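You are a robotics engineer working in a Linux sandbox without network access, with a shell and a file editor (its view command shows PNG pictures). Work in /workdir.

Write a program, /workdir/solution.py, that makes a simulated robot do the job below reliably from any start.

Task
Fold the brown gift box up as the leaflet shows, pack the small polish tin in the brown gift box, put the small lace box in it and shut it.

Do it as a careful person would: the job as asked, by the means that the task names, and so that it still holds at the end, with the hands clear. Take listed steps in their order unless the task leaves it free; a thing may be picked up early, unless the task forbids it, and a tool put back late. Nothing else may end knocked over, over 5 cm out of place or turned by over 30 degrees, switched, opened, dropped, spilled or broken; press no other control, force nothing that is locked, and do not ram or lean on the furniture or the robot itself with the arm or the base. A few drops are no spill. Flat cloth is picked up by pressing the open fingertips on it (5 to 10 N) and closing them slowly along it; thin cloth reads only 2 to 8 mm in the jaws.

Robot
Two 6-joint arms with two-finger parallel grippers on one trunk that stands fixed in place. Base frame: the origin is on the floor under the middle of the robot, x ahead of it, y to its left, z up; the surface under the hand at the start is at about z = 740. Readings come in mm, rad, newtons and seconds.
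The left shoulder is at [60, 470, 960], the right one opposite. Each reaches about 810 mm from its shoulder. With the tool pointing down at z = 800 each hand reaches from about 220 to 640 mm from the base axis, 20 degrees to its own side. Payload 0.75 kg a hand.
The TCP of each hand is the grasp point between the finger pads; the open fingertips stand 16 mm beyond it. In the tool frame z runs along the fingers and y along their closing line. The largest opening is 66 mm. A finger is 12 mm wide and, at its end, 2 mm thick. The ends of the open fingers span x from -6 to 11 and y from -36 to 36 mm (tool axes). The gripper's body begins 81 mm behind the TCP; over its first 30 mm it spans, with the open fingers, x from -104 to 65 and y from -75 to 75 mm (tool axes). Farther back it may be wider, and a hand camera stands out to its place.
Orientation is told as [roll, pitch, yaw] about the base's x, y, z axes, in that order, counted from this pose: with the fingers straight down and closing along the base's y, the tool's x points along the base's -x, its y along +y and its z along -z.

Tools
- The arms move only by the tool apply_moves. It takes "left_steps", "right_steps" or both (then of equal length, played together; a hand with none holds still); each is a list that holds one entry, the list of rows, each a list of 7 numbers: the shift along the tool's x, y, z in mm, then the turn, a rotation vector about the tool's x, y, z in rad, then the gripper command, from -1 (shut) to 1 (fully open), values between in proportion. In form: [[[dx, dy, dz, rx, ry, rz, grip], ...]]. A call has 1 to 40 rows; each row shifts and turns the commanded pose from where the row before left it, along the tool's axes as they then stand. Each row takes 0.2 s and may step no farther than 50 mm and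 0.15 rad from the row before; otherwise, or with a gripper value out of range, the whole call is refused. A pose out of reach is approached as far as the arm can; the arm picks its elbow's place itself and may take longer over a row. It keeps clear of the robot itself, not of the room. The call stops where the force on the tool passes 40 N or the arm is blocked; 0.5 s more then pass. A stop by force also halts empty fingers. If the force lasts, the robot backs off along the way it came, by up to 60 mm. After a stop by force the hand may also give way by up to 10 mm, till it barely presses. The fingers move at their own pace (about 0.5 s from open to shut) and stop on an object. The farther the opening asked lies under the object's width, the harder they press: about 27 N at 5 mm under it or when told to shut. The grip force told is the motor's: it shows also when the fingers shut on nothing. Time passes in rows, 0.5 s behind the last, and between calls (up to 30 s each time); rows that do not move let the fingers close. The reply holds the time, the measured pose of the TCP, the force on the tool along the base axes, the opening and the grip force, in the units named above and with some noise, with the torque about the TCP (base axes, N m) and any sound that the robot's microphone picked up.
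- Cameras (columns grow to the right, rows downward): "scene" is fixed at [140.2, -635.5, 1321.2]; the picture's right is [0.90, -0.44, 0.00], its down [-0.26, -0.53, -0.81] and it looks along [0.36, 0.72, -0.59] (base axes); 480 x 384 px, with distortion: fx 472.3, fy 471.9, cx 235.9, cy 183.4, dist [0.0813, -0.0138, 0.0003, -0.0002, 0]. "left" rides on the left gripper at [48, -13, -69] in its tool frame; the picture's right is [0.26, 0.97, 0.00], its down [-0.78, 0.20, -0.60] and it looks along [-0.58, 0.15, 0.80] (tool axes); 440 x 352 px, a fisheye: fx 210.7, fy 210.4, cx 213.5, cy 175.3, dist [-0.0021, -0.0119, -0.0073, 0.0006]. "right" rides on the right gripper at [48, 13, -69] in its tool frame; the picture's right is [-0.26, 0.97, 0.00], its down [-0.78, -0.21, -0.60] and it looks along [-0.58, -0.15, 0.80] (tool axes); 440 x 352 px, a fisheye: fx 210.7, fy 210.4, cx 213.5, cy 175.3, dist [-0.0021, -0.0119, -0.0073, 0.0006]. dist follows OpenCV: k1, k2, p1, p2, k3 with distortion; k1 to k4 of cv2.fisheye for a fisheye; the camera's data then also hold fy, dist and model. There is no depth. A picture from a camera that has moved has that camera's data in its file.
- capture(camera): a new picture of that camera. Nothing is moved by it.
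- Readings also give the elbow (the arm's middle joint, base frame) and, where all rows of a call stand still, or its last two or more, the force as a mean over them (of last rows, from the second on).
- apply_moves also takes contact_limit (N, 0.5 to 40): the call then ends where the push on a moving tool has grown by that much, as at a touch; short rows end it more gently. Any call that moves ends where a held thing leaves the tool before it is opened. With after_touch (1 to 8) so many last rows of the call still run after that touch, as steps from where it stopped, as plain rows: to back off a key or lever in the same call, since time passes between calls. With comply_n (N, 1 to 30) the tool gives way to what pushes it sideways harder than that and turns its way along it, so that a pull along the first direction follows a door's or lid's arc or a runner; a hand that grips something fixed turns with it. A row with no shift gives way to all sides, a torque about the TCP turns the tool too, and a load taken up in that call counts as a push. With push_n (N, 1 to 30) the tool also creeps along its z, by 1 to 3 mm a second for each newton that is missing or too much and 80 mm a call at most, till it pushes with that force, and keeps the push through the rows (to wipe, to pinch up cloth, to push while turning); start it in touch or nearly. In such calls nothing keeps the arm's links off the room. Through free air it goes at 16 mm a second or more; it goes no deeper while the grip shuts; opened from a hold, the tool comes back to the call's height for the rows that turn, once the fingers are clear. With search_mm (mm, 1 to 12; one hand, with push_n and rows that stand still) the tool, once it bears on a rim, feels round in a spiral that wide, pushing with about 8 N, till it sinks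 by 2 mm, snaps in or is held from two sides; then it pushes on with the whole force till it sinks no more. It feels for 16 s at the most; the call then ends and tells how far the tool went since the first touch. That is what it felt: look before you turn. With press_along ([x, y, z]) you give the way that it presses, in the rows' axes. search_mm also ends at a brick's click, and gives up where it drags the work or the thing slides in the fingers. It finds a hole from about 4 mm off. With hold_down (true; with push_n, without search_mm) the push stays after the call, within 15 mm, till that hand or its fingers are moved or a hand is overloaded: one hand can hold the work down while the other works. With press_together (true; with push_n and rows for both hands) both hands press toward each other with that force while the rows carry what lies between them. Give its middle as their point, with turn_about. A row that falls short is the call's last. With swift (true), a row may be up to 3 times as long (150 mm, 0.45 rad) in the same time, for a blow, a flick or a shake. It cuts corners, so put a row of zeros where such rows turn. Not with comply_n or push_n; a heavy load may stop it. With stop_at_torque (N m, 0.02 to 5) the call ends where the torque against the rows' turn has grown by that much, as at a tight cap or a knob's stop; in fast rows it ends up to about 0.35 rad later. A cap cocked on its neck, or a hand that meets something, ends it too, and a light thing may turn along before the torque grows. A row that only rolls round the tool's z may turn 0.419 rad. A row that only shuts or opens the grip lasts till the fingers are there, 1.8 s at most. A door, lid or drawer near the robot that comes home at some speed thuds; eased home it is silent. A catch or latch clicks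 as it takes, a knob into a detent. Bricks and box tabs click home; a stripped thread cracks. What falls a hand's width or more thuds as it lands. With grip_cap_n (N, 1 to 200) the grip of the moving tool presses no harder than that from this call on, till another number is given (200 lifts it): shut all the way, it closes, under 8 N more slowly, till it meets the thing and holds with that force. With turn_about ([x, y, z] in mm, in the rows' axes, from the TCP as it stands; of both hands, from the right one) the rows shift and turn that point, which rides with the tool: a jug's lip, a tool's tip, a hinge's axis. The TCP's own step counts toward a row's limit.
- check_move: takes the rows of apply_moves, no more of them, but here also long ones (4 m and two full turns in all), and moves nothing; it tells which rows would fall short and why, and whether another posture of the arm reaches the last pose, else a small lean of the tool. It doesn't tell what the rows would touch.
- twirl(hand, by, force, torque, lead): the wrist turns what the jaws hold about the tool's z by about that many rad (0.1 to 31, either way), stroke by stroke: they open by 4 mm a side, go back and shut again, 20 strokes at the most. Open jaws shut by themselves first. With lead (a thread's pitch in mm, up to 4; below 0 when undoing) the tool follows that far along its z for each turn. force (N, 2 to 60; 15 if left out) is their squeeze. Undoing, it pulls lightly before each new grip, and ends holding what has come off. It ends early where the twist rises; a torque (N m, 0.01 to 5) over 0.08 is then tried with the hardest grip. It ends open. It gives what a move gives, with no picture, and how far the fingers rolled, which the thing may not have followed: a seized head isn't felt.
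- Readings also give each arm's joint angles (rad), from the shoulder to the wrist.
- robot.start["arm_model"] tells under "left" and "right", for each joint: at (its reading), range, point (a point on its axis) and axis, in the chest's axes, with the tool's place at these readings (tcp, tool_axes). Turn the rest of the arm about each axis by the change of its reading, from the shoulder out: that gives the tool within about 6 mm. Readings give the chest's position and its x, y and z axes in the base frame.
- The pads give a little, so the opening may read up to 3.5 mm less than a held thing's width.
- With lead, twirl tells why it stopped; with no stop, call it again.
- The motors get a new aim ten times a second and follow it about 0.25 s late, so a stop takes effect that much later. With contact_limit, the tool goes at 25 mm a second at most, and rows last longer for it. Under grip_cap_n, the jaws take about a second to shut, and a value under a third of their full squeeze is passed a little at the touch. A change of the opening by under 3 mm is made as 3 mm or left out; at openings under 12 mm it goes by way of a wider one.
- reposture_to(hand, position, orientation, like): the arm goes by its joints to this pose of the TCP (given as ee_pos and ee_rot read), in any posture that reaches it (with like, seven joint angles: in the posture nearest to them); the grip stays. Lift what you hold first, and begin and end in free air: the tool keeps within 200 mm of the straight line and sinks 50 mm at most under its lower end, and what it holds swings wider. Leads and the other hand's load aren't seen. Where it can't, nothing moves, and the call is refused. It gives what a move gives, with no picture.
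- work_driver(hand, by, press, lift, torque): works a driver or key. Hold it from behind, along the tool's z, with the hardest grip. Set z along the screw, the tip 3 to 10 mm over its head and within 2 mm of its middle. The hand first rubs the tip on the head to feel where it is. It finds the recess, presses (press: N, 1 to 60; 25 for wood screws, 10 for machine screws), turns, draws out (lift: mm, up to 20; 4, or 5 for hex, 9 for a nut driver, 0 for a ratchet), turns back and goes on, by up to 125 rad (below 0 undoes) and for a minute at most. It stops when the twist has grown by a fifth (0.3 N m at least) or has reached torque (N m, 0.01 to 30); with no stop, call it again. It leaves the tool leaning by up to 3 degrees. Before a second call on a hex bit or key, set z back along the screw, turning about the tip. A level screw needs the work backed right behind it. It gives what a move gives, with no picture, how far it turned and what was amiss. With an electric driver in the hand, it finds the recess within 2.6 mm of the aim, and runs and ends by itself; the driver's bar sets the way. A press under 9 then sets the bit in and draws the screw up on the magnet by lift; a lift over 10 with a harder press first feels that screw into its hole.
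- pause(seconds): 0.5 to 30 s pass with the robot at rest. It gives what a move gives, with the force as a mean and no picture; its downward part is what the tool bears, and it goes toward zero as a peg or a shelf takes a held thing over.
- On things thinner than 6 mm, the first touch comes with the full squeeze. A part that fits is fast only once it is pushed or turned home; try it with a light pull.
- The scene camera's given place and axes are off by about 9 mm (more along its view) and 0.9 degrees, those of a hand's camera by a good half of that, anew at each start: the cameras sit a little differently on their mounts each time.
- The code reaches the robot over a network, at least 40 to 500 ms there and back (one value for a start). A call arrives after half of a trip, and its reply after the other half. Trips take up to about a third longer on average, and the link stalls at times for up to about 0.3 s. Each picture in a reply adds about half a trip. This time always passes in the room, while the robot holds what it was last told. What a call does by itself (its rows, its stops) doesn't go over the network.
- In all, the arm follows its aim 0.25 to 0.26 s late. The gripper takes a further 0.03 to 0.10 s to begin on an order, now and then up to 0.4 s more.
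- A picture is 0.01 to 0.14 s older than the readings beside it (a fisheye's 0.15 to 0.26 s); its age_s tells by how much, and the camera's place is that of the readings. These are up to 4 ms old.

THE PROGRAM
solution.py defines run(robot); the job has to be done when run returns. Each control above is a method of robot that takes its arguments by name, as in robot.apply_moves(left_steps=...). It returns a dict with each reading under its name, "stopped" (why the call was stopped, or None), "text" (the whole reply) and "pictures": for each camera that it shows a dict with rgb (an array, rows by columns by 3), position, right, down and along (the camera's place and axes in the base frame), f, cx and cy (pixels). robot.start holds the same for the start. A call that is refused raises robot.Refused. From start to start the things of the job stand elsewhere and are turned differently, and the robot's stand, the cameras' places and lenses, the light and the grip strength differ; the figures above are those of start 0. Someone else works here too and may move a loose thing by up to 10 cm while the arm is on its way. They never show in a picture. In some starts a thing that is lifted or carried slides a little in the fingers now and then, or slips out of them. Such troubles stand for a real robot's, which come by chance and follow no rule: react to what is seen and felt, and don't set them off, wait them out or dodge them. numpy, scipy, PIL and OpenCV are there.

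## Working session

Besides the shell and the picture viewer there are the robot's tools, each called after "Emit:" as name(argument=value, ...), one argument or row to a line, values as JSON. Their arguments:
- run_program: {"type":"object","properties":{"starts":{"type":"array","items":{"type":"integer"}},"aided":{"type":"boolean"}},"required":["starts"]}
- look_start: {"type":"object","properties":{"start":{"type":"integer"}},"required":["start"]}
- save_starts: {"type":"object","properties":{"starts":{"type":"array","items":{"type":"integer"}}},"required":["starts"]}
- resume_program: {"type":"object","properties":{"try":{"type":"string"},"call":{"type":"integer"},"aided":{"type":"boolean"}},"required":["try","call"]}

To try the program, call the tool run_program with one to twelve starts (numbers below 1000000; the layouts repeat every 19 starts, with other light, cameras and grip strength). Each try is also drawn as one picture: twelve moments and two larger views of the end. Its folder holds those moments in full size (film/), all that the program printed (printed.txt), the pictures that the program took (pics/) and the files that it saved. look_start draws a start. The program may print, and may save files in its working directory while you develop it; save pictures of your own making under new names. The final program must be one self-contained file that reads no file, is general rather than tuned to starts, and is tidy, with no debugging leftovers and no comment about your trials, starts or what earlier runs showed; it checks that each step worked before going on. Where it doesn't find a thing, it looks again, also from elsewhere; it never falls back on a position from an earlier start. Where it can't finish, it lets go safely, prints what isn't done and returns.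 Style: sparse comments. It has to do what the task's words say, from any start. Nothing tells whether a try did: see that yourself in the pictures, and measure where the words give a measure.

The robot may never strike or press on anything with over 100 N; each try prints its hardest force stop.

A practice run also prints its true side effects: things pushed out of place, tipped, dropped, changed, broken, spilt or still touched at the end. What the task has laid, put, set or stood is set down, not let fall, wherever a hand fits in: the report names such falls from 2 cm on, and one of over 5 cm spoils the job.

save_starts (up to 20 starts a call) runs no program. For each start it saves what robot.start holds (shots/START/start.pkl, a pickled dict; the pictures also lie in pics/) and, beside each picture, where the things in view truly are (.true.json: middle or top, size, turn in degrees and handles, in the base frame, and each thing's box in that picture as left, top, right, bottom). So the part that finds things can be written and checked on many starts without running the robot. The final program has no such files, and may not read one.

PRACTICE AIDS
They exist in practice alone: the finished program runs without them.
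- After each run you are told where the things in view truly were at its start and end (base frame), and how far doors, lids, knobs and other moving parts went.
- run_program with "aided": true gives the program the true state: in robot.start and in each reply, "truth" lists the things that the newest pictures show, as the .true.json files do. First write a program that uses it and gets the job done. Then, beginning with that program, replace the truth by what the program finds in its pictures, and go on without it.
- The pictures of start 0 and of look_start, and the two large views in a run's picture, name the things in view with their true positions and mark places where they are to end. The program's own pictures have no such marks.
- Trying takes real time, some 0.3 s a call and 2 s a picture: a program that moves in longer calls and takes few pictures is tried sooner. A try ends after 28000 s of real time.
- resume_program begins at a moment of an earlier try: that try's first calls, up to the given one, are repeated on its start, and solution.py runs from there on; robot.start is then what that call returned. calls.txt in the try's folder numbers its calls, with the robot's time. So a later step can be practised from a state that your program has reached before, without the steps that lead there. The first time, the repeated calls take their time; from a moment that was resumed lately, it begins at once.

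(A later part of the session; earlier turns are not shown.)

```bash
cd /workdir && cat src/e_fold.py
```

```text
PRESS = 12.
STANCES = grid(range(-180, 180, 20), (5, 15, 25, 35, 45), range(-180, 180, 45))
SHUT_HEIGHT = 50.
ROLLED = {'front wall': 90, 'wall top': 90, 'inner wall': 90}


def family(name):
    """A panel with all that hang on it."""
    return [name] + [k for child in CREASES if PANELS[child][0] == name for k in family(child)]


def standoff(Rs, outward, normal, up):
    """How far a pad's tip stays from a face that the finger's last millimetres touch; outward is from its mate."""
    corners = np.array([(x, y, -u) for u in (0, up) for x in (-5 - .35 * u, 5 + .3 * u) for y in (.09 * u, 2 + .43 * u)])
    n = np.einsum('...ji,...j->...i', Rs, normal)
    n[..., 1] *= np.sign(np.einsum('...j,...j', Rs[..., 1], outward))
    return CARD / 2 - (n @ corners.T).min(-1)


class Folder(Seer):
    def crease_frame(self, name):
        """Axes along the crease, outward and up, and its middle on the table."""
        _, at, axes, _ = PANELS[name]
        return self.box.axes() @ axes, self.box.at(at)

    def plan_press(self, hand, spots, blocks, balls, height=CARD, order=.05):
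        """Where and how the shut fingers can press the card at one of the spots, given on the flat blank."""
        spots = self.box.at([(x, y, height) for x, y in spots])
        spots = spots[inside(self.rims, spots) > 8]
        Rs = aim(STANCES[:, 0], STANCES[:, 1], 0, STANCES[:, 2])
        liking = np.tile(STANCES[:, 1] / 60, len(spots)) + np.repeat(np.arange(len(spots)) * order, len(Rs))
        low = 5 * abs(Rs[:, 2, 0]) + 2 * abs(Rs[:, 2, 1])
        p = (spots[:, None] + low[:, None] * UP).reshape(-1, 3)
        Rs = np.tile(Rs, (len(spots), 1, 1))
        i, cost = self.choose(hand, np.stack([p, p + 50 * UP, hover(p, Rs)], 1), Rs, 0., liking, blocks, balls)
        return p[i], Rs[i], cost

    def press(self, hand, p, R, force=PRESS, slow=14, exact=False):
        self.travel(hand, hover(p, R), R, 0., self.box.blocks())
        self.move({hand: [to(p + 50 * UP), to(p + slow * UP)]}, 15, exact=exact)
        self.move({hand: [to(p), to(force=-force * UP)]}, 5, rest=1)

    def scoops(self, name, tilts, places):
        """Tool axes with one pad facing the crease, and that finger's tip from the tips' middle at full width."""
        axes, _ = self.crease_frame(name)
        c = grid((0,), tilts, range(-48, 49, 8), (-90, 90), places)
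        Rs = axes @ aim(c[:, 0] - 90, c[:, 1], c[:, 2], c[:, 3])
        finger = Rs[:, :, 1] * np.sign(Rs[:, :, 1] @ axes[:, 1])[:, None]
        return c, Rs, finger

    @staticmethod
    def under(length, angle, tilt):
        """Where the tip is, outward and up from the crease, with the panel on it at this angle."""
        t, ramp = rad(angle), rad(85 - tilt)
        slope = np.maximum(t, ramp)
        depth = np.interp(angle, (40, 100), (20, 11))
        out = length * np.cos(t) - depth * np.cos(slope) + CARD / 2 * np.sin(t)
        return out, np.maximum(2, length * np.sin(t) - depth * np.sin(slope) + CARD / 2 * (1 - np.cos(t)))

    def flat_under(self, name):
        """The box as it stands while the panel's parent is pressed to the table."""
        if PANELS[name][0] == 'lid':
            return self.box.but({'rock': max(self.box['lid'] - 6, 0), 'lid': max(self.box['lid'] - 6, 0)})
        return self.box.but({'rock': 0})

    def plan_crease(self, hand, name, top, dwell):
        """The folding hand's tool axes and path, and the holding hand's poses."""
        parent, at, local, _ = PANELS[name]
        rocking = parent == 'base' and self.box[name] < 18 and self.box['rock'] < 3
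        raised, flat = self.flat_under('lid flap') if rocking else self.box, self.flat_under(name)
        length = 101 if name == 'front wall' else length_of(name)
        axes, origin = self.crease_frame(name)
        places = (0, -30, 30, -50 * np.sign(local[1, 0])) if 'side' in name else (0, -15, 10) if 'wing' in name else (0, -25, 25)
        c, Rs, finger = self.scoops(name, (30, 36, 42, 48), places)
        drop = 5 * abs(Rs[:, 2, 0])

        def middle(out, up, width=WIDE):
            return origin + np.stack([c[:, 4], out + 0 * drop, up + drop], -1) @ axes.T - finger * width / 2

        edge = raised.on(name, at + np.c_[c[:, 4], c[:, 4] * 0 + length, c[:, 4] * 0] @ local.T)
        edge = (edge - origin) @ axes
        gap = -finger[:, 2] * WIDE
        entry = np.maximum(edge[:, 2] - np.minimum(gap * .6, 20), 2)
        inward = (edge[:, 2] - entry - 3) * np.tan(rad(c[:, 1] + 5))
        outside = middle(edge[:, 1] + 14, entry)
        way = np.stack([hover(outside, Rs), outside + 50 * UP, outside, middle(edge[:, 1] - inward, entry)], 1)
        angles = np.linspace(25, top, int(top / 10))
        widths = np.interp(angles, (70, 130), (WIDE, 24))
        arc = np.stack([middle(*self.under(length, t, c[:, 1]), w) for t, w in zip(angles, widths)], 1)
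        liking = ((c[:, 1] - 44) / 9) ** 2 + abs(c[:, 2]) / 60 + np.maximum(0, 22 - edge[:, 2]) / 6 + 9 * (gap < 19)
        blocks = flat.blocks(family(name)) + raised.blocks(family(name) + ['base', parent])
        i, cost = self.choose(hand, np.concatenate([way, arc[:, ::-3]], 1), Rs, np.r_[[WIDE] * 4, widths[::-3]], liking, blocks)

        swept = self.arm[hand].balls(arc[i, ::-2], Rs[i], widths[::-2])
        blocks = flat.blocks([parent]) + [b for t in (60, 100, 140, top) if t <= top
                                          for b in flat.but({name: t}).blocks(set(PANELS) - set(family(name)))]
        spots = [(at + local @ (a, -d, 0))[:2] for d in (47, 67, 87, 107) for a in (0, 30, -30, 52, -52)]
        spots = [(x, y) for x, y in spots if parent == 'base' or abs(x) < 60 and y < 205]
        *hold, more = self.plan_press(OTHER[hand], spots, blocks, swept, order=.05 if parent == 'base' else .15)
        rocker = None
        if rocking:
            spots = [(x, y) for y in (165, 145, 190) for x in (0, 35, -35, 65, -65)]
            rocker = self.plan_press(OTHER[hand], spots, raised.blocks(['lid']), self.arm[hand].balls(way[i], Rs[i], WIDE))[:2]
        return dict(name=name, top=top, dwell=dwell, R=Rs[i], way=way[i], arc=list(zip(arc[i], widths, angles)),
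                    hold=hold, rocker=rocker, wedged=hand, cost=cost + more)

    def crease(self, hand, plan):
        """Gets a finger under the panel and folds it over while the other hand holds its parent down."""
        other, name, rocker, lid = OTHER[hand], plan['name'], plan['rocker'], self.box['lid']
        if rocker:
            # Pressing the raised lid flat tips the base up, which lets the finger in.
            self.press(other, *rocker, 4, 40)
            self.box = self.flat_under('lid flap')
            self.glance(hand, loose={'rock': (0, 24), 'lid': (0, 24)})
            if self.box['rock'] < 4:
                raise Trouble('the base does not tip up')
            plan = self.plan_crease(hand, name, plan['top'], plan['dwell'])
        way = plan['way']
        self.travel(hand, way[0], plan['R'], WIDE, self.box.blocks())
        self.move({hand: [to(way[1]), to(way[2])]}, 12, exact=True)
        self.move({hand: to(way[3])}, 6)
        if rocker:
            self.rise(other)
            self.box = self.box.but({'rock': 0, 'lid': lid})
        self.press(other, *plan['hold'], PRESS if PANELS[name][0] == 'base' else 16, 35)
        self.note('held')  # dev
        axes, _ = self.crease_frame(name)
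        ahead = [(p, w, rad(t)) for p, w, t in plan['arc'] if t > self.box[name] - 10]
        for k in range(0, len(ahead), 3):
            self.move({hand: [to(p, None, w, np.interp(t, (2, 2.6), (2, 5)) * axes @ [0, -np.sin(t), np.cos(t)])
                              for p, w, t in ahead[k:k + 3]]}, 7)
        self.note('top')  # dev
        if plan['dwell']:
            self.pause(plan['dwell'])
        stays = max(.55 * plan['top'] - 4, self.box[name])
        back = [to(p, None, w, np.zeros(3)) for p, w, t in plan['arc'] if t > stays - 30][::-1]
        self.move({hand: back + [to(back[-1][0] + 6 * axes[:, 1])]}, 9)
        self.rise(hand)
        self.rise(other)

    def plan_lift(self, hand):
        """One pad bears on the far edge of the lid's flap and carries it up by friction."""
        axes, origin = self.crease_frame('lid')
        c, Rs, finger = self.scoops('lid', (12, 18), (0, 25, -25, 45, -45))
        drop = 5 * abs(Rs[:, 2, 0])
        reach = length_of('lid') + length_of('lid flap')

        def middle(radius, t):
            at = np.stack([c[:, 4], radius * np.cos(t) + 0 * drop, radius * np.sin(t) + drop], -1)
            return origin + at @ axes.T - finger * WIDE / 2

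        angles = rad(np.r_[self.box['lid'] * (self.box['lid'] > 3) + np.array([0, 5]), 20, 30, 40, 48, 55])
        outside = middle(reach + 9, angles[0])
        ways = np.stack([hover(outside, Rs), outside + 15 * UP, outside] + [middle(reach - .5, t) for t in angles]
                        + [middle(reach + 30, angles[-1])], 1)
        liking = abs(c[:, 1] - 12) / 60 + abs(c[:, 2]) / 15 + abs(c[:, 4]) / 100
        i, cost = self.choose(hand, ways, Rs, WIDE, liking, [])
        blocks = self.box.but({'lid': 60}).blocks(['back wall', 'base'])
        swept = self.arm[hand].balls(ways[i, 2:], Rs[i], WIDE)
        *hold, more = self.plan_press(OTHER[hand], [(x, 88) for x in (0, 30, -30, 60, -60)], blocks, swept)
        pushes = [-5 * axes @ [0, np.cos(t), np.sin(t)] for t in angles]
        return dict(R=Rs[i], way=ways[i], pushes=pushes, hold=hold, cost=cost + more)

    def lift_lid(self, hand, plan):
        """Bends the lid's crease till it keeps an angle: that makes the lid a handle and a lever."""
        way, pushes = plan['way'], plan['pushes']
        self.press(OTHER[hand], *plan['hold'], 10)
        self.travel(hand, way[0], plan['R'], WIDE, self.box.blocks())
        self.move({hand: to(way[1])}, exact=True)
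        self.move({hand: to(way[2])}, 5)
        self.move({hand: to(way[3], force=pushes[0] - UP)}, 3, rest=1)
        self.move({hand: [to(p, force=push) for p, push in zip(way[4:], pushes[1:])]}, 7)
        self.note('top')  # dev
        self.move({hand: [to(force=np.zeros(3)), to(way[-1])]}, 10)
        self.rise(OTHER[hand])

    def handles(self):
        """Where the blank can be gripped: panel, tool axes, liking, the way in and the lift."""
        found = []
        if self.box['lid flap'] < 40:
            c, Rs, _ = self.scoops('lid flap', (36, 44, 52), (0, 25, -25, 45, -45))
            out = self.box.axes()[:, 1]
            p = self.box.on('lid flap', np.c_[c[:, 4], c[:, 4] * 0 + 260, c[:, 4] * 0])
            liking = 1 + abs(c[:, 1] - 46) / 15 + abs(c[:, 2]) / 40 + abs(c[:, 4]) / 100
            found.append(('lid', Rs, liking, [p + 70 * UP + 14 * out, p + 25 * UP + 14 * out, p], 25 * UP - 12 * out))
        for name in ('left side', 'right side', 'front wall'):
            if self.box[name] > 65 and (name != 'front wall' or self.box['inner wall'] > 80):
                axes, origin = self.crease_frame(name)
                c, Rs, _ = self.scoops(name, (0, 10, -10), (0, 22, -22))
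                off = -3.3 if name == 'front wall' else 28 / np.tan(rad(self.box[name]))
                p = origin + np.c_[c[:, 4], c[:, 4] * 0 + off, c[:, 4] * 0 + 28] @ axes.T
                liking = abs(c[:, 1]) / 10 + abs(c[:, 2]) / 40 + abs(c[:, 4]) / 60
                found.append((name, Rs, liking, [p + 70 * UP, p + 32 * UP, p], 3 * UP))
        return found

    def plan_shift(self, hand, route):
        """A grip and a way that slide the box through these places."""
        start, plans = self.box.at([0, 0, 0]), []
        for name, Rs, liking, way, lift in self.handles():
            stages = [(self.box, p) for p in way] + [(box, way[-1] + lift) for box in route] + [(route[-1], p) for p in way[::-1]]
            spins = [box.axes() @ self.box.axes().T for box, _ in stages]
            ways = np.stack([(p - start) @ S.T + box.at([0, 0, 0]) for (box, p), S in zip(stages, spins)], 1)
            Rs = np.stack([S @ Rs for S in spins], 1)
            own = self.box.blocks(family(name) + ['base'] if name == 'lid' else [name, 'wall top', 'inner wall'])
            liking = liking + np.where(clearance(self.arm[hand].balls(way[-1], Rs[:, 0], 36.), own) > 0, 0, np.inf)
            with contextlib.suppress(Blocked):
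                i, cost = self.choose(hand, ways, Rs, 36., liking, [])
                widths = [40] * 3 + [0] * (len(route) + 1) + [36] * 2
                plans.append(dict(way=[to(*w) for w in zip(ways[i], Rs[i], widths)], bends={'lid flap': 10} if name == 'lid' else {}, cost=cost))
        if not plans:
            raise Blocked('nowhere to grip the box')
        return min(plans, key=lambda plan: plan['cost'])

    def shift(self, hand, plan):
        """Takes a raised panel by its faces and slides the box to a new place."""
        way = plan['way']
        self.travel(hand, *way[0][:3], self.box.blocks())
        self.move({hand: way[1:3]}, 10)
        self.move({hand: [to(width=0), way[3]]}, 5, rest=3)
        self.move({hand: way[4:-2] + [to(width=36)]}, 6, rest=1)
        self.move({hand: way[-2:]}, 8)

    def plan_ear(self, hand, name):
        """The jaws take the ear by its faces and twist it about its crease."""
        side, at = PANELS[name][:2]
        sx, sy = np.sign(at[:2])
        c = grid((0, -10, 10, -18, 18), (0, 180))
        grips = aim(90 * sy, -c[:, 0], 0, c[:, 1])
        angles = np.linspace(self.box[name], 155, 14)
        axes = self.box.axes() @ turn(1, rad(2 * sx)) @ turn(2, rad(angles) * sx * sy)
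        way = self.box.at([sx * 86.6, sy * 63, 0]) + axes @ [0, sy * 35, 31]
        way, Rs = np.tile(np.r_[way[:1] + [90 * UP, 35 * UP], way], (len(c), 1, 1)), axes[np.r_[0, 0, :14]] @ grips[:, None]
        widths = np.r_[30, 30, 30, 0 * angles[1:]]
        smooth = abs(np.diff(self.arm[hand].solve(way, Rs)[0], axis=1)).max((1, 2)) < 1
        i, cost = self.choose(hand, way, Rs, widths, abs(c[:, 0]) / 20 + np.where(smooth, 0, np.inf), self.box.blocks(family(side)))
        swept = self.arm[hand].balls(way[i, ::2], Rs[i, ::2], widths[::2])
        spots = [(sx * x, -sy * y) for y in (45, 20, 92) for x in (30, 0, -35)]
        blocks = self.box.blocks(['base', 'back wall', 'front wall']) + self.box.but({name: 100}).blocks(set(PANELS) - {name})
        *hold, more = self.plan_press(OTHER[hand], spots, blocks, swept)
        return dict(way=[to(*w) for w in zip(way[i], Rs[i], widths)], angles=angles, hold=hold, cost=cost + more)

    def fold_ear(self, hand, plan):
        way = plan['way']
        self.press(OTHER[hand], *plan['hold'], force=8)
        self.travel(hand, *way[0][:3], self.box.blocks())
        self.move({hand: way[1:3]}, 10)
        self.grip(hand, 0)
        self.move({hand: way[3:]}, 10)
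        self.note('top')  # dev
        self.pause(12)
        back = [w for w, t in zip(way[2:], plan['angles']) if t > 84][::-1]
        self.move({hand: back + [to(width=24)]}, 10, rest=2)
        self.rise(hand)
        self.rise(OTHER[hand])

    def plan_roll(self, hand, place):
        """The inner finger carries the inner wall over and down, till both pinch the double wall."""
        axes = self.box.axes()
        inward = axes[:, 1]
        c = grid((24, 16), range(-48, 49, 8), (-90, 90), (place,))
        wall, bent = self.box['front wall'], np.clip(self.box['wall top'] + self.box['inner wall'], 4, 100)
        knots = np.array([(wall - 14, bent), (86, bent), (86, 80), (90, 130), (90, 156)] if bent < 40 else
                         [(wall - 10, bent - 10), (min(wall + 15, 86), min(bent + 25, 130)), (88, 135), (90, 156)], float)
        stages = np.concatenate([np.linspace(a, b, int(norm(b - a) / 14) + 1, False) for a, b in zip(knots, knots[1:])] + [knots[-1:]])
        ways, Rs, widths, pushes = [], [], [], []
        for wall, over in stages:
            box = self.box.but({'front wall': wall, 'wall top': over * .6, 'inner wall': over * .4})
            R, t = box.frames()['inner wall']
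            tool = axes @ aim(90, (c[:, 0] + 4) * np.interp(over, (100, 160), (1, 0)) - 4, c[:, 1], c[:, 2])
            finger = tool[:, :, 1] * np.sign(tool[:, :, 1] @ inward)[:, None]
            tip = R @ [0, -121.3 - np.interp(over, (110, 160), (36, 38)), 0] + t + c[:, 3:] * axes[:, 0]
            tip -= R[:, 2] * standoff(tool, finger, -R[:, 2], 10)[:, None]
            behind = (tip - box.on('front wall', [0, -114.7, -CARD / 2])) @ inward + np.interp(over, (60, 100, 150), (25, 14, 8))
            widths.append(np.clip(behind / (finger @ inward), 30, WIDE))
            ways.append(tip - finger * widths[-1][:, None] / 2)
            Rs.append(tool)
            pushes.append(R[:, 2] * np.interp(over, (5, 15, 40, 100), (1, 4, 4, 1.5)))
        ways = np.stack([ways[0] + 50 * UP - 30 * inward, ways[0] + 20 * pushes[0] / -norm(pushes[0])] + ways, 1)
        Rs, widths = np.stack(Rs[:1] * 2 + Rs, 1), np.stack(widths[:1] * 2 + widths, 1)
        liking = (24 - c[:, 0]) / 8 + (c[:, 1] / 40) ** 2 + (c[:, 3] == 0)
        blocks = self.box.blocks(family('front wall') + ['left front ear', 'right front ear'])
        i, cost = self.choose(hand, ways, Rs, widths, liking, blocks)
        swept = self.arm[hand].balls(ways[i, ::2], Rs[i, ::2], widths[i, ::2])
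        spots = [(x, y) for x in (place * .6, 0, -25, 25) for y in (10, 25, 40)]
        *hold, more = self.plan_press(OTHER[hand], spots, self.box.blocks(['base']), swept)
        more += self.plan_seat(OTHER[hand], swept[-1])[2]
        way = [to(*w) for w in zip(ways[i], Rs[i], widths[i], [np.zeros(3)] * 2 + pushes)]
        return dict(way=way, down=2 + np.argmax(stages[:, 1] > 100), hold=hold, cost=cost + more,
                    sprung={'front wall': 50, 'wall top': 55, 'inner wall': 25})

    def plan_seat(self, hand, balls):
        """A press on the wall's top, with the fingertips lying across it."""
        box = self.box.but({**ROLLED, 'wall top': 70, 'inner wall': 110})
        c = grid((0, 180, 30, 150), (10, 20, 30, 38), (0, 10, -10), (90, -90, 60, -60, 120, -120), (50, -50, 62, -62, 72, -72))
        Rs = box.axes() @ aim(*c[:, :4].T)
        p = box.at(np.c_[c[:, 4], 0 * c[:, 4] - 61, 53 + 5 * abs(Rs[:, 2, 0])])
        liking = c[:, 1] / 40 + abs(c[:, 2]) / 15 + abs(Rs[:, :, 0] @ box.axes()[:, 0]) * 1.5 + (c[:, 0] % 180 > 0)
        blocks = box.blocks(family('front wall') + ['left front ear', 'right front ear'])
        i, cost = self.choose(hand, np.stack([p, p + 50 * UP, hover(p, Rs)], 1), Rs, 0., liking, blocks, balls)
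        return p[i], Rs[i], cost

    def roll(self, hand, plan):
        """Rolls the inner wall over the ears and presses its tabs into the floor."""
        other, arm, way = OTHER[hand], self.arm[hand], plan['way']
        self.press(other, *plan['hold'], force=18)
        self.travel(hand, *way[0][:3], self.box.blocks())
        self.move({hand: way[1]}, 12, exact=True)
        over, down = way[2:plan['down']], way[plan['down']:]
        self.move({hand: over, other: [to(force=-18 * UP - push * [1, 1, 0]) for *_, push in over]}, 5, persist=2)
        self.note('over')  # dev
        self.move({hand: down + [to(force=np.zeros(3))], other: to()}, 2.5, persist=3)
        self.note('down')  # dev
        self.grip(hand, 0, 5)
        self.note('pinched', arm.opening)  # dev
        p, R = arm.goal()
        for rocked in (4, 8, 12, 16):
            if arm.opening > 11:
                self.move({hand: to(p, from_vec(self.box.axes()[:, 0] * rad(rocked)) @ R)}, 2, rest=1)
        self.move({hand: to(p, from_vec(self.box.axes()[:, 0] * rad(4)) @ R)}, 3)
        self.note('level', arm.opening)  # dev
        if not 4 < arm.opening < 12:
            raise Trouble('the double wall is not between the fingers')
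        self.rise(other)
        p, R = arm.tip()
        inward = R[:, 1] * np.sign(R[:, 1] @ self.box.axes()[:, 1])
        centre = p + inward * 63.3 - self.box.axes()[:, 0] * (self.box.axes()[:, 0] @ (p - self.box.at([0, 0, 0])))
        self.box = self.box.but({'x': centre[0], 'y': centre[1], 'yaw': deg(np.arctan2(-inward[0], inward[1])) % 360, **ROLLED})
        self.press(other, *self.plan_seat(other, self.balls_of(hand))[:2], 12, exact=True)
        self.grip(hand, 0, 5, grip_cap_n=3)
        self.move({other: to(force=-23 * UP)}, 5, rest=3)
        self.grip(hand, 30, 4, grip_cap_n=200)
        self.note('seated')  # dev
        self.rise(other)
        self.home(other)
        self.rise(hand)

    def plan_back(self, hand):
        """The shut fingers wedge under the lid and on to the back wall, which they push upright."""
        c = grid((0, 15, -15), (0, 6), range(-32, 33, 8), (0, 90, -90))
        end = self.box.on('lid', [0, LID_CREASE + length_of('lid'), 0])
        end = self.box.axes().T @ (end - self.box.at([0, 0, 0]))
        low = max(end[2] - 27, 6)
        stages = [(end[1] + 25, low + 60, 45, 0), (end[1] + 14, low, 45, 0), (end[1] - 12, low, 45, 0), (end[1] - 22, low + 18, 54, 1),
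                  (end[1] - 36, max(low + 18, 40), 58, 1), (150, 48, 58, 1), (120, 46, 58, 1), (98, 40, 56, 2), (82, 34, 54, 3), (75, 32, 52, 3.5), (68, 32, 50, 4)]
        Rs = np.stack([self.box.axes() @ aim(-90 + c[:, 0], tilt - c[:, 1], c[:, 2], c[:, 3]) for _, _, tilt, _ in stages], 1)
        way = self.box.at([(0, y, z) for y, z, *_ in stages])
        liking = abs(c[:, 0]) / 20 + c[:, 1] / 6 + abs(c[:, 2]) / 40
        i, cost = self.choose(hand, np.tile(way, (len(c), 1, 1)), Rs, 0., liking, [])
        blocks = self.box.blocks(family('back wall') + ['base']) + self.box.but({'back wall': 70, 'lid': 20}).blocks(['base'])
        spots = [(x, y) for y in (-15, 0) for x in (0, 25, -25)]
        *hold, more = self.plan_press(OTHER[hand], spots, blocks, self.arm[hand].balls(way[-2:], Rs[i, -2:], 0.))
        way = [to(p, R, None, -push * self.box.axes()[:, 1]) for p, R, (*_, push) in zip(way, Rs[i], stages)]
        return dict(way=way, hold=hold, wedged=hand, cost=cost + more)

    def raise_back(self, hand, plan):
        way = plan['way']
        self.press(OTHER[hand], *plan['hold'], force=18)
        self.travel(hand, *way[0][:2], 0., self.box.blocks())
        self.move({hand: way[1]}, 12, exact=True)
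        for waypoint in way[2:]:
            self.move({hand: waypoint, OTHER[hand]: to(force=-18 * UP - .6 * waypoint[3])}, 6)
        self.note('top')  # dev
        self.pause(8)
        self.move({hand: [way[-3], way[-4][:3] + (np.zeros(3),), way[-6][:3] + (None,)], OTHER[hand]: to(force=-18 * UP)}, 6)
        self.rise(OTHER[hand])

    def closing(self, slope, flap=None):
        """The box while its lid, at this angle from the table, is being shut."""
        wall = np.interp(slope, (self.box['back wall'] + self.box['lid'], 130), (self.box['back wall'], 90))
        return self.box.but({'rock': 0, 'back wall': wall, 'lid': slope - wall, 'lid flap': flap or self.box['lid flap']})

    def plan_shut(self, hand):
        """One hand lies astride the lid's crease; the other is a stop, and then tucks the flap in."""
        axes = self.box.axes()
        begin = self.box['back wall'] + self.box['lid'] - 10
        slopes = np.r_[np.linspace(begin, 151, 8), 157, 163, 170]
        c = grid((0,), range(-24, 25, 8), (90, -90))
        ways, Rs, widths = [], [], []
        for slope in slopes:
            box = self.closing(slope)
            upper = box.on('lid', [0, LID_CREASE + 57, -CARD / 2 - 1.5])
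            lower = self.closing(max(slope, 153)).on('back wall', [0, 102, -CARD / 2 - 2])
            across = axes.T @ (self.closing(max(slope, 153)).on('lid', [0, LID_CREASE + 57, -CARD / 2 - 1.5]) - lower)
            tool = axes @ aim(-90, np.interp(slope, (80, 153), (22, 0)) + deg(np.arctan2(across[2], -across[1])), c[:, 1], c[:, 2])
            finger = tool[:, :, 1] * np.sign(tool[:, 2:, 1])
            widths.append(norm(across))
            ways.append(upper - finger * widths[-1] / 2 - tool[:, :, 2] * 5 * abs(np.sin(rad(c[:, 1:2]))))
            Rs.append(tool)
        ways = np.stack([ways[0] + 40 * UP + 50 * axes[:, 1]] + ways, 1)
        Rs, widths = np.stack(Rs[:1] + Rs, 1), widths[:1] + widths
        i, cost = self.choose(hand, ways, Rs, widths, abs(c[:, 1]) / 12, self.box.blocks(family('back wall') + ['base']))
        swept = self.arm[hand].balls(ways[i, -4:], Rs[i, -4:], widths[-4:])

        tucks = [(147, t, 31) for t in np.linspace(self.box['lid flap'] - 25, 118, 5)] + [(154, 118, 29), (161, 116, 22), (168, 105, 13)]
        tuck = [self.closing(slope, flap).on('lid flap', [0, 237.3 + lever, -CARD / 2 - 3.5]) for slope, flap, lever in tucks]
        stop = self.box.at([(0, -110, 100), (0, -86, 24), (0, -74, 24), (0, -100, 40), (0, -115, 130)])
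        way = np.r_[stop, tuck, self.box.at([(0, -85, 85), (0, -70, 102), (0, -36, 92), (0, -36, SHUT_HEIGHT + 3)])]
        s = grid((90,), (36, 44, 52), range(-16, 17, 8), (0, 180))
        tools = axes @ aim(*s.T)
        liking = abs(s[:, 2]) / 10 + abs(s[:, 1] - 48) / 15
        k, more = self.choose(OTHER[hand], np.tile(way, (len(s), 1, 1)), tools, 30., liking, [], swept)
        return dict(way=[to(*w) for w in zip(ways[i], Rs[i], widths)], front=[to(p, tools[k], 30.) for p in way],
                    wedged=OTHER[hand], cost=cost + more)

    def shut(self, hand, plan):
        other, way, front = OTHER[hand], plan['way'], plan['front']
        self.travel(other, *front[0][:3], self.box.blocks())
        self.move({other: front[1:3]}, 8)
        self.travel(hand, *way[0][:3], self.box.blocks())
        self.move({hand: way[1]}, 10, exact=True)
        self.move({hand: way[2:6]}, 6)
        self.move({hand: way[6:9]}, 6, rest=1)
        self.note('half')  # dev
        self.move({other: front[3:6]}, 10, exact=True)
        ahead = self.box.axes()[:, 1]
        for waypoint, push in zip(front[6:10], (.5, 2, 3, 3.5)):
            self.move({other: waypoint[:3] + (push * ahead,), hand: to(force=-.7 * push * ahead)}, 4, rest=1)
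        self.note('tucked')  # dev
        for a, b in zip(way[9:], front[10:13]):
            self.move({hand: a[:3] + (-2.5 * ahead - 3 * UP,), other: b}, 4, rest=1)
            self.note('down')  # dev
        if not self.bear_down(hand, 4):
            raise Trouble('the lid does not go down')
        self.move({other: front[13][:3] + (np.zeros(3),), hand: to(force=self.arm[hand].force * UP)}, 6)
        self.note('out')  # dev
        self.move({other: front[14:16]}, 8)
        self.move({other: front[16]}, 3, rest=2)
        self.note('front')  # dev
        self.bear_down(other, 2)
        self.rise(hand)
        self.rise(other)

    def bear_down(self, hand, within):
        """Presses harder, step by step, till the hand has come down to its goal."""
        arm = self.arm[hand]
        for _ in range(4):
            if arm.tip()[0][2] - arm.goal()[0][2] < within:
                return True
            self.move({hand: to(force=arm.force - 2.5 * UP)}, rest=2)
            self.note('bear')  # dev
        return arm.tip()[0][2] - arm.goal()[0][2] < 2 * within

    def plan_latch(self, hand):
        """A press on the front of a lid that is tucked in but stands ajar."""
        p, R, cost = self.plan_press(hand, [(0, -36)], self.box.blocks(['lid']), self.balls_of(OTHER[hand]), SHUT_HEIGHT)
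        return dict(p=p, R=R, cost=cost)

    def latch(self, hand, plan):
        self.press(hand, plan['p'], plan['R'], 0, 45)
        self.bear_down(hand, 2)
        self.rise(hand)
```

```bash
cd /workdir && cat src/f_pack.py src/g_job.py; cat study.py; cat study.log
```

```text
# The width that the jaws take, their squeeze, and the distance of its place from the box's middle.
WARES = {'tin': (54, 12, -40), 'lace box': (42, 6, 36)}
GRIP_HEIGHT, CARRY_HEIGHT = 5, 70


def lifted(p):
    return p * [1, 1, 0] + (TABLE + CARRY_HEIGHT) * UP


class Packer(Folder):
    def packed(self, name):
        """Whether the thing lies on the box's floor, clear of where the lid's wings and flap go."""
        place, S = self.things[name]
        rim = SHAPES[name][0] @ S.T
        local = (place + np.r_[rim, -rim] - self.box.at([0, 8, 0])) @ self.box.axes()
        return (abs(local[:, :2]) < (77, 48)).all()

    def berth(self, x, spin, tilt):
        """The tips' place and the tool's axes for setting a thing down in the box."""
        return self.box.at(np.stack([x, 0 * x + 3, 0 * x + CARD + GRIP_HEIGHT], -1)), self.box.axes() @ aim(spin, tilt)

    def plan_pack(self, hand, name):
        """The jaws come from above, and close along the box's short side when they get there."""
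        place, S = self.things[name]
        width, _, x = WARES[name]
        taken = [self.box.axes()[:, 0] @ (self.things[k][0] - self.box.at([0, 0, 0])) for k in self.things if k != name and self.packed(k)]
        c = grid(range(0, 360, 20 if name == 'tin' else 180), [-abs(x) * np.sign(taken[0])] if taken else (x, -x), (0, 180), (0, -8, 8, -16, 16))
        start, grips = np.tile(place + GRIP_HEIGHT * UP, (len(c), 1)), S @ aim(c[:, 0], c[:, 3])
        end, drops = self.berth(*c[:, 1:].T)
        ways = np.stack([start + 90 * UP, start, lifted(start), lifted(end), end, end + 110 * UP], 1)
        Rs = np.stack([grips] * 3 + [drops] * 3, 1)
        twist = abs(np.diff(self.arm[hand].solve(ways, Rs)[0][:, 2:4, 5]))[:, 0]
        liking = abs(c[:, 3]) / 4 + np.where(twist < 2.6, twist / 2, np.inf) + (c[:, 1] != x) * .3
        i, cost = self.choose(hand, ways, Rs, [WIDE] * 2 + [width + 6] * 4, liking, self.box.blocks(['base']), without=name)
        return dict(name=name, start=start[i], R=grips[i], berth=c[i, 1:], cost=cost)

    def spot(self, hand, name, near, reach):
        """Where one picture from close above shows the thing."""
        place, S, (score,) = find_thing([self.view(hand)], name, near, reach, self.box.blocks(['base']), self.rims)
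        self.note('spot', name, place, round(score, 2))  # dev
        if score < .6:
            self.things[name] = near, S
            raise Trouble(f'the {name} is not where it was')
        self.things[name] = self.grounded(place), S

    def holds(self, hand, name):
        return -5 < self.arm[hand].opening - WARES[name][0] < 3

    def set_down(self, hand, name, p):
        self.move({hand: to(p + 12 * UP)}, 6)
        self.move({hand: to(p - UP)}, 2, rest=2)
        self.note('set down', self.arm[hand].opening)  # dev
        self.grip(hand, WARES[name][0] + 8, 4, grip_cap_n=200)
        self.move({hand: [to(p + 50 * UP), to(p + 110 * UP, None, WIDE)]}, 8, rest=2)

    def pack(self, hand, plan):
        name, arm = plan['name'], self.arm[hand]
        for _ in range(4):
            place, R = self.things[name][0], plan['R']
            self.travel(hand, plan['start'] + 90 * UP, R, WIDE, self.box.blocks(), rest=2)
            self.spot(hand, name, place, 119)
            plan = self.plan_pack(hand, name)
            if norm(self.things[name][0] - place) < 15 and norm(to_vec(plan['R'].T @ R)) < .5:
                break
        else:
            raise Trouble(f'the {name} does not stay put')
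        start, R = plan['start'], plan['R']
        self.move({hand: to(start + 28 * UP, R)}, 12, exact=True)
        self.move({hand: to(start)}, 4, rest=1)
        self.grip(hand, 0, 8, grip_cap_n=WARES[name][1])
        self.note('gripped', arm.opening)  # dev
        if not self.holds(hand, name):
            raise Trouble(f'the {name} is not in the jaws')
        try:
            end, turned = self.berth(*plan['berth'])
            self.move({hand: [to(lifted(start)), to(lifted(end), turned)]}, 10, rest=2)
            self.glance(*HANDS)
            end, turned = self.berth(*plan['berth'])
            self.move({hand: to(lifted(end), turned)}, 10, exact=True)
            if not self.holds(hand, name):
                raise Trouble(f'the {name} has slipped')
            self.set_down(hand, name, end)
        except Trouble:
            self.pause(1)
            if self.holds(hand, name):
                self.move({hand: [to(lifted(arm.goal()[0])), to(lifted(start), R)]}, 8)
                self.set_down(hand, name, start)
            else:
                self.things[name] = self.grounded(arm.tip()[0]), np.eye(3)
            raise
        self.spot(hand, name, self.grounded(end), 35)


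# Places (x, y, yaw) of the box where the two arms have most room for each stage.
FOR_SIDES, FOR_FRONT, FOR_FLAP, FOR_LID = (425, -20, 135), (420, 20, 197), (400, 90, 195), (415, 60, 145)


class Job(Packer):
    def room_for(self, box):
        """How far the box, standing there, keeps from other things and its weight from the table's edges."""
        if inside(self.rims, box.at([0, 0, 0])) < 70 or inside(self.rims, box.at([0, LID_CREASE, 0])) < 20:
            return -np.inf
        Rs, ts = stacked(box)
        points = np.einsum('nij,nj->ni', Rs[OWNER[::3]], SPOT[::3]) + ts[OWNER[::3]]
        return distance_to([b for b in self.fixtures() if distance_to([box.blocks()[0]], b[1]) > 25], points).min()

    def routes(self, goal):
        """The ways to slide the box to the goal that touch nothing, turning it early, evenly or late."""
        start, t = self.box, np.linspace(0, 1, 6)
        swing, least = deg(wrap(rad(goal['yaw'] - start['yaw']))), min(10, self.room_for(start) - 2)
        for along, about in ((t, t), (t * (2 - t), t * t), (t * t, t * (2 - t))):
            route = [start.but({'x': start['x'] + a * (goal['x'] - start['x']), 'y': start['y'] + a * (goal['y'] - start['y']),
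                                'yaw': start['yaw'] + b * swing}) for a, b in zip(along, about)]
            if all(self.room_for(box) >= least for box in route[1:]):
                yield route

    def plan_at(self, box, planner, options):
        here, self.box = self.box, box
        try:
            return self.cheapest(planner, *options)
        finally:
            self.box = here

    def bring(self, place, planner, options, anew):
        """Slides the box to as near the place as lets the step be planned, unless it is there already."""
        def off(x, y, yaw):
            return norm([x - place[0], y - place[1], 2.5 * deg(wrap(rad(yaw - place[2])))])

        here = off(self.box['x'], self.box['y'], self.box['yaw'])
        goals = sorted(place + grid(range(-20, 81, 10), range(-90, 61, 15), range(-24, 25, 6)), key=lambda goal: off(*goal))
        tried = []
        for goal in goals:
            if here < off(*goal) + (25 if anew else 45):
                here = np.inf
                with contextlib.suppress(Blocked):
                    return self.cheapest(planner, *options)
            box = self.box.but(dict(zip(('x', 'y', 'yaw'), goal)))
            if self.room_for(box) < 14 or any(norm((goal - t) * (1, 1, 2.5)) < 20 for t in tried):
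                continue
            tried.append(goal)
            with contextlib.suppress(Blocked):
                self.plan_at(box, planner, options)
                hand, plan = self.cheapest(self.plan_shift, list(itertools.islice(self.routes(box), 1)))
                self.note('shift', hand, goal, round(plan['cost'], 1))  # dev
                self.act(self.shift, hand, plan, {**plan['bends'], **{k: box[k] for k in ('x', 'y', 'yaw')}})
                return self.cheapest(planner, *options)
            if len(tried) > 25:
                break
        raise Blocked('there is no place on the table where the arms could do it')

    def act(self, action, hand, plan, after):
        """Does an action and looks at the outcome; after holds what it ought to change."""
        before, smooth = self.box, True
        try:
            action(hand, plan)
        except Trouble as why:
            print(f'{action.__name__}: {why}')
            self.note('TROUBLE', str(why)[:110])  # dev
            self.retreat(hand, plan.get('wedged'))
            smooth = False
        self.box = self.box.but({**{k: before[k] for k in ('rock', *CREASES)}, **after})
        self.home(hand, OTHER[hand])
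        others = [before] * bool(after) + [before.but(plan['sprung'])] if 'sprung' in plan else [before] * bool(after)
        self.look({k: (-70 if 'ear' in k else 0, 130) for k in after if k in CREASES}, others)
        return smooth

    def step(self, what, done, planner, action, after, place=None, options=()):
        self.mark(what)  # dev
        for attempt in range(4):
            if done(self.box):
                return
            if place:
                hand, plan = self.bring(place, planner, options, attempt > 0 or place != self.place)
                self.place = place
            else:
                hand, plan = self.cheapest(planner, *options)
            self.note(what, hand, round(plan['cost'], 1))  # dev
            self.act(action, hand, plan, after)
        if not done(self.box):
            raise Trouble(f'{what} did not work')

    def fold(self, name, place, top, dwell, least, after):
        self.step(f'folding the {name}', lambda box: box[name] > least, lambda hand: self.plan_crease(hand, name, top, dwell),
                  self.crease, after, place)

    def plan(self):
        def ear(name, place):
            side = PANELS[name][0]
            self.step(f'folding the {name}', lambda box: box[name] > 78, self.plan_ear, self.fold_ear,
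                      {name: 90, side: self.box[side]}, place, [[name]])

        def side(which):
            self.fold(which + ' side', FOR_SIDES, 165, 28, 84, {which + ' side': 91, which + ' front ear': -25, which + ' back ear': -25})

        def wing(which, place):
            self.fold(which + ' lid wing', place, 160, 14, 89, {which + ' lid wing': 98})

        yield lambda: self.step('raising the lid', lambda box: box['lid'] > 12, self.plan_lift, self.lift_lid, {'lid': 16})
        yield lambda: side('left')
        yield lambda: side('right')
        yield lambda: ear('right front ear', FOR_SIDES)
        yield lambda: ear('left back ear', FOR_SIDES)
        yield lambda: ear('left front ear', FOR_FRONT)
        yield lambda: ear('right back ear', FOR_FRONT)
        yield lambda: self.fold('front wall', FOR_FRONT, 92, 2, 33, {'front wall': 44, 'wall top': 8, 'inner wall': 3})
        yield lambda: self.step('rolling the inner wall over', lambda box: box['front wall'] > 80 and box['wall top'] + box['inner wall'] > 165,
                                self.plan_roll, self.roll, ROLLED, FOR_FRONT, [(40, -40, 0)])
        yield lambda: wing('right', FOR_FLAP)
        yield lambda: self.fold('lid flap', FOR_FLAP, 130, 0, 45, {'lid flap': 56})
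        yield lambda: wing('left', FOR_LID)
        yield lambda: self.step('raising the back wall', lambda box: box['back wall'] > 35, self.plan_back, self.raise_back,
                                {'back wall': 46, 'lid': 23}, FOR_LID)
        yield lambda: self.stow('tin')
        yield lambda: self.stow('lace box')
        yield self.close

    def close(self):
        def slope(box):
            return box['back wall'] + box['lid']

        after = {'back wall': 88, 'lid': 92, 'lid flap': 86}
        for _ in range(2):
            self.step('shutting the box', lambda box: slope(box) > 150, self.plan_shut, self.shut, after, FOR_LID)
            self.step('pressing the lid home', lambda box: not 150 < slope(box) < 176, self.plan_latch, self.latch, after)
            if slope(self.box) > 150:
                return
        raise Trouble('the lid does not stay shut')

    def stow(self, name):
        self.mark(name)  # dev
        for attempt in range(6):
            try:
                hand, plan = self.cheapest(self.plan_pack, [name])
            except Blocked:
                if self.packed(name):
                    return
                raise
            self.note(name, hand, round(plan['cost'], 1))  # dev
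            if self.act(self.pack, hand, plan, {}) and self.packed(name):
                return
            self.locate(name, self.things.pop(name)[0])
        if not self.packed(name):
            raise Trouble(f'packing the {name} did not work')


def run(robot):
    job = Job(robot)
    try:
        job.get_bearings()
        for step in job.plan():
            step()
        print('The box is folded, packed and shut.')
    except (Trouble, robot.Refused) as why:
        print('Not finished:', why)
        with contextlib.suppress(Trouble, robot.Refused):
            job.retreat('left')
from t2 import *
EARS=[k for k in CREASES if 'ear' in k]
def steps(j):
    s={}
    yield 'lift',dict(s),j.plan_lift,()
    s['lid']=16
    yield 'ls',dict(s),lambda h:j.plan_crease(h,'left side',165,0),()
    s.update({'left side':90,'left front ear':-15,'left back ear':-15})
    yield 'rs',dict(s),lambda h:j.plan_crease(h,'right side',165,0),()
    s.update({'right side':90,'right front ear':-35,'right back ear':-35})
    for e in ('right front ear','left back ear','left front ear','right back ear'):
        yield short(e),dict(s),j.plan_ear,[[e]]
        s[e]=90
    yield 'fw',dict(s),lambda h:j.plan_crease(h,'front wall',92,0),()
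    s.update({'front wall':44,'wall top':3,'inner wall':2})
    yield 'roll',dict(s),j.plan_roll,[(40,-40,0)]
    s.update(ROLLED)
    for n,t,a in (('right lid wing',160,95),('lid flap',130,56),('left lid wing',160,95)):
        yield short(n),dict(s),lambda h:j.plan_crease(h,n,t,0),()
        s[n]=a
    yield 'back',dict(s),j.plan_back,()
    s.update({'back wall':46,'lid':22})
    yield 'shut',dict(s),j.plan_shut,()
def xy(u,v): return (u+v+302.6)/2**.5,(u-v-302.6)/2**.5
if __name__=='__main__':
    j=mk(8); j.things={}; out={}
    for name,s,planner,opt in steps(j):
        t=time.time(); out[name]={}
        for u,v,yaw in itertools.product((150,200,250,300,350),(72,110,150,190),range(0,360,15)):
            j.box=Box(*xy(u,v),yaw).but(s); room=j.room_for(j.box)
            if room<5: continue
            try: h,p=j.cheapest(planner,*opt); out[name][u,v,yaw]=(h,p['cost'],room)
            except Blocked: pass
        print(name,len(out[name]),round(time.time()-t),flush=True); pickle.dump(out,open('study8.pkl','wb'))
lift 157 61
ls 159 428
rs 127 185
rfe 69 18
lbe 75 13
lfe 130 22
rbe 113 16
fw 178 211
roll 56 299
rlw 95 240
lf 112 123
llw 140 109
back 118 66
shut 57 10
```

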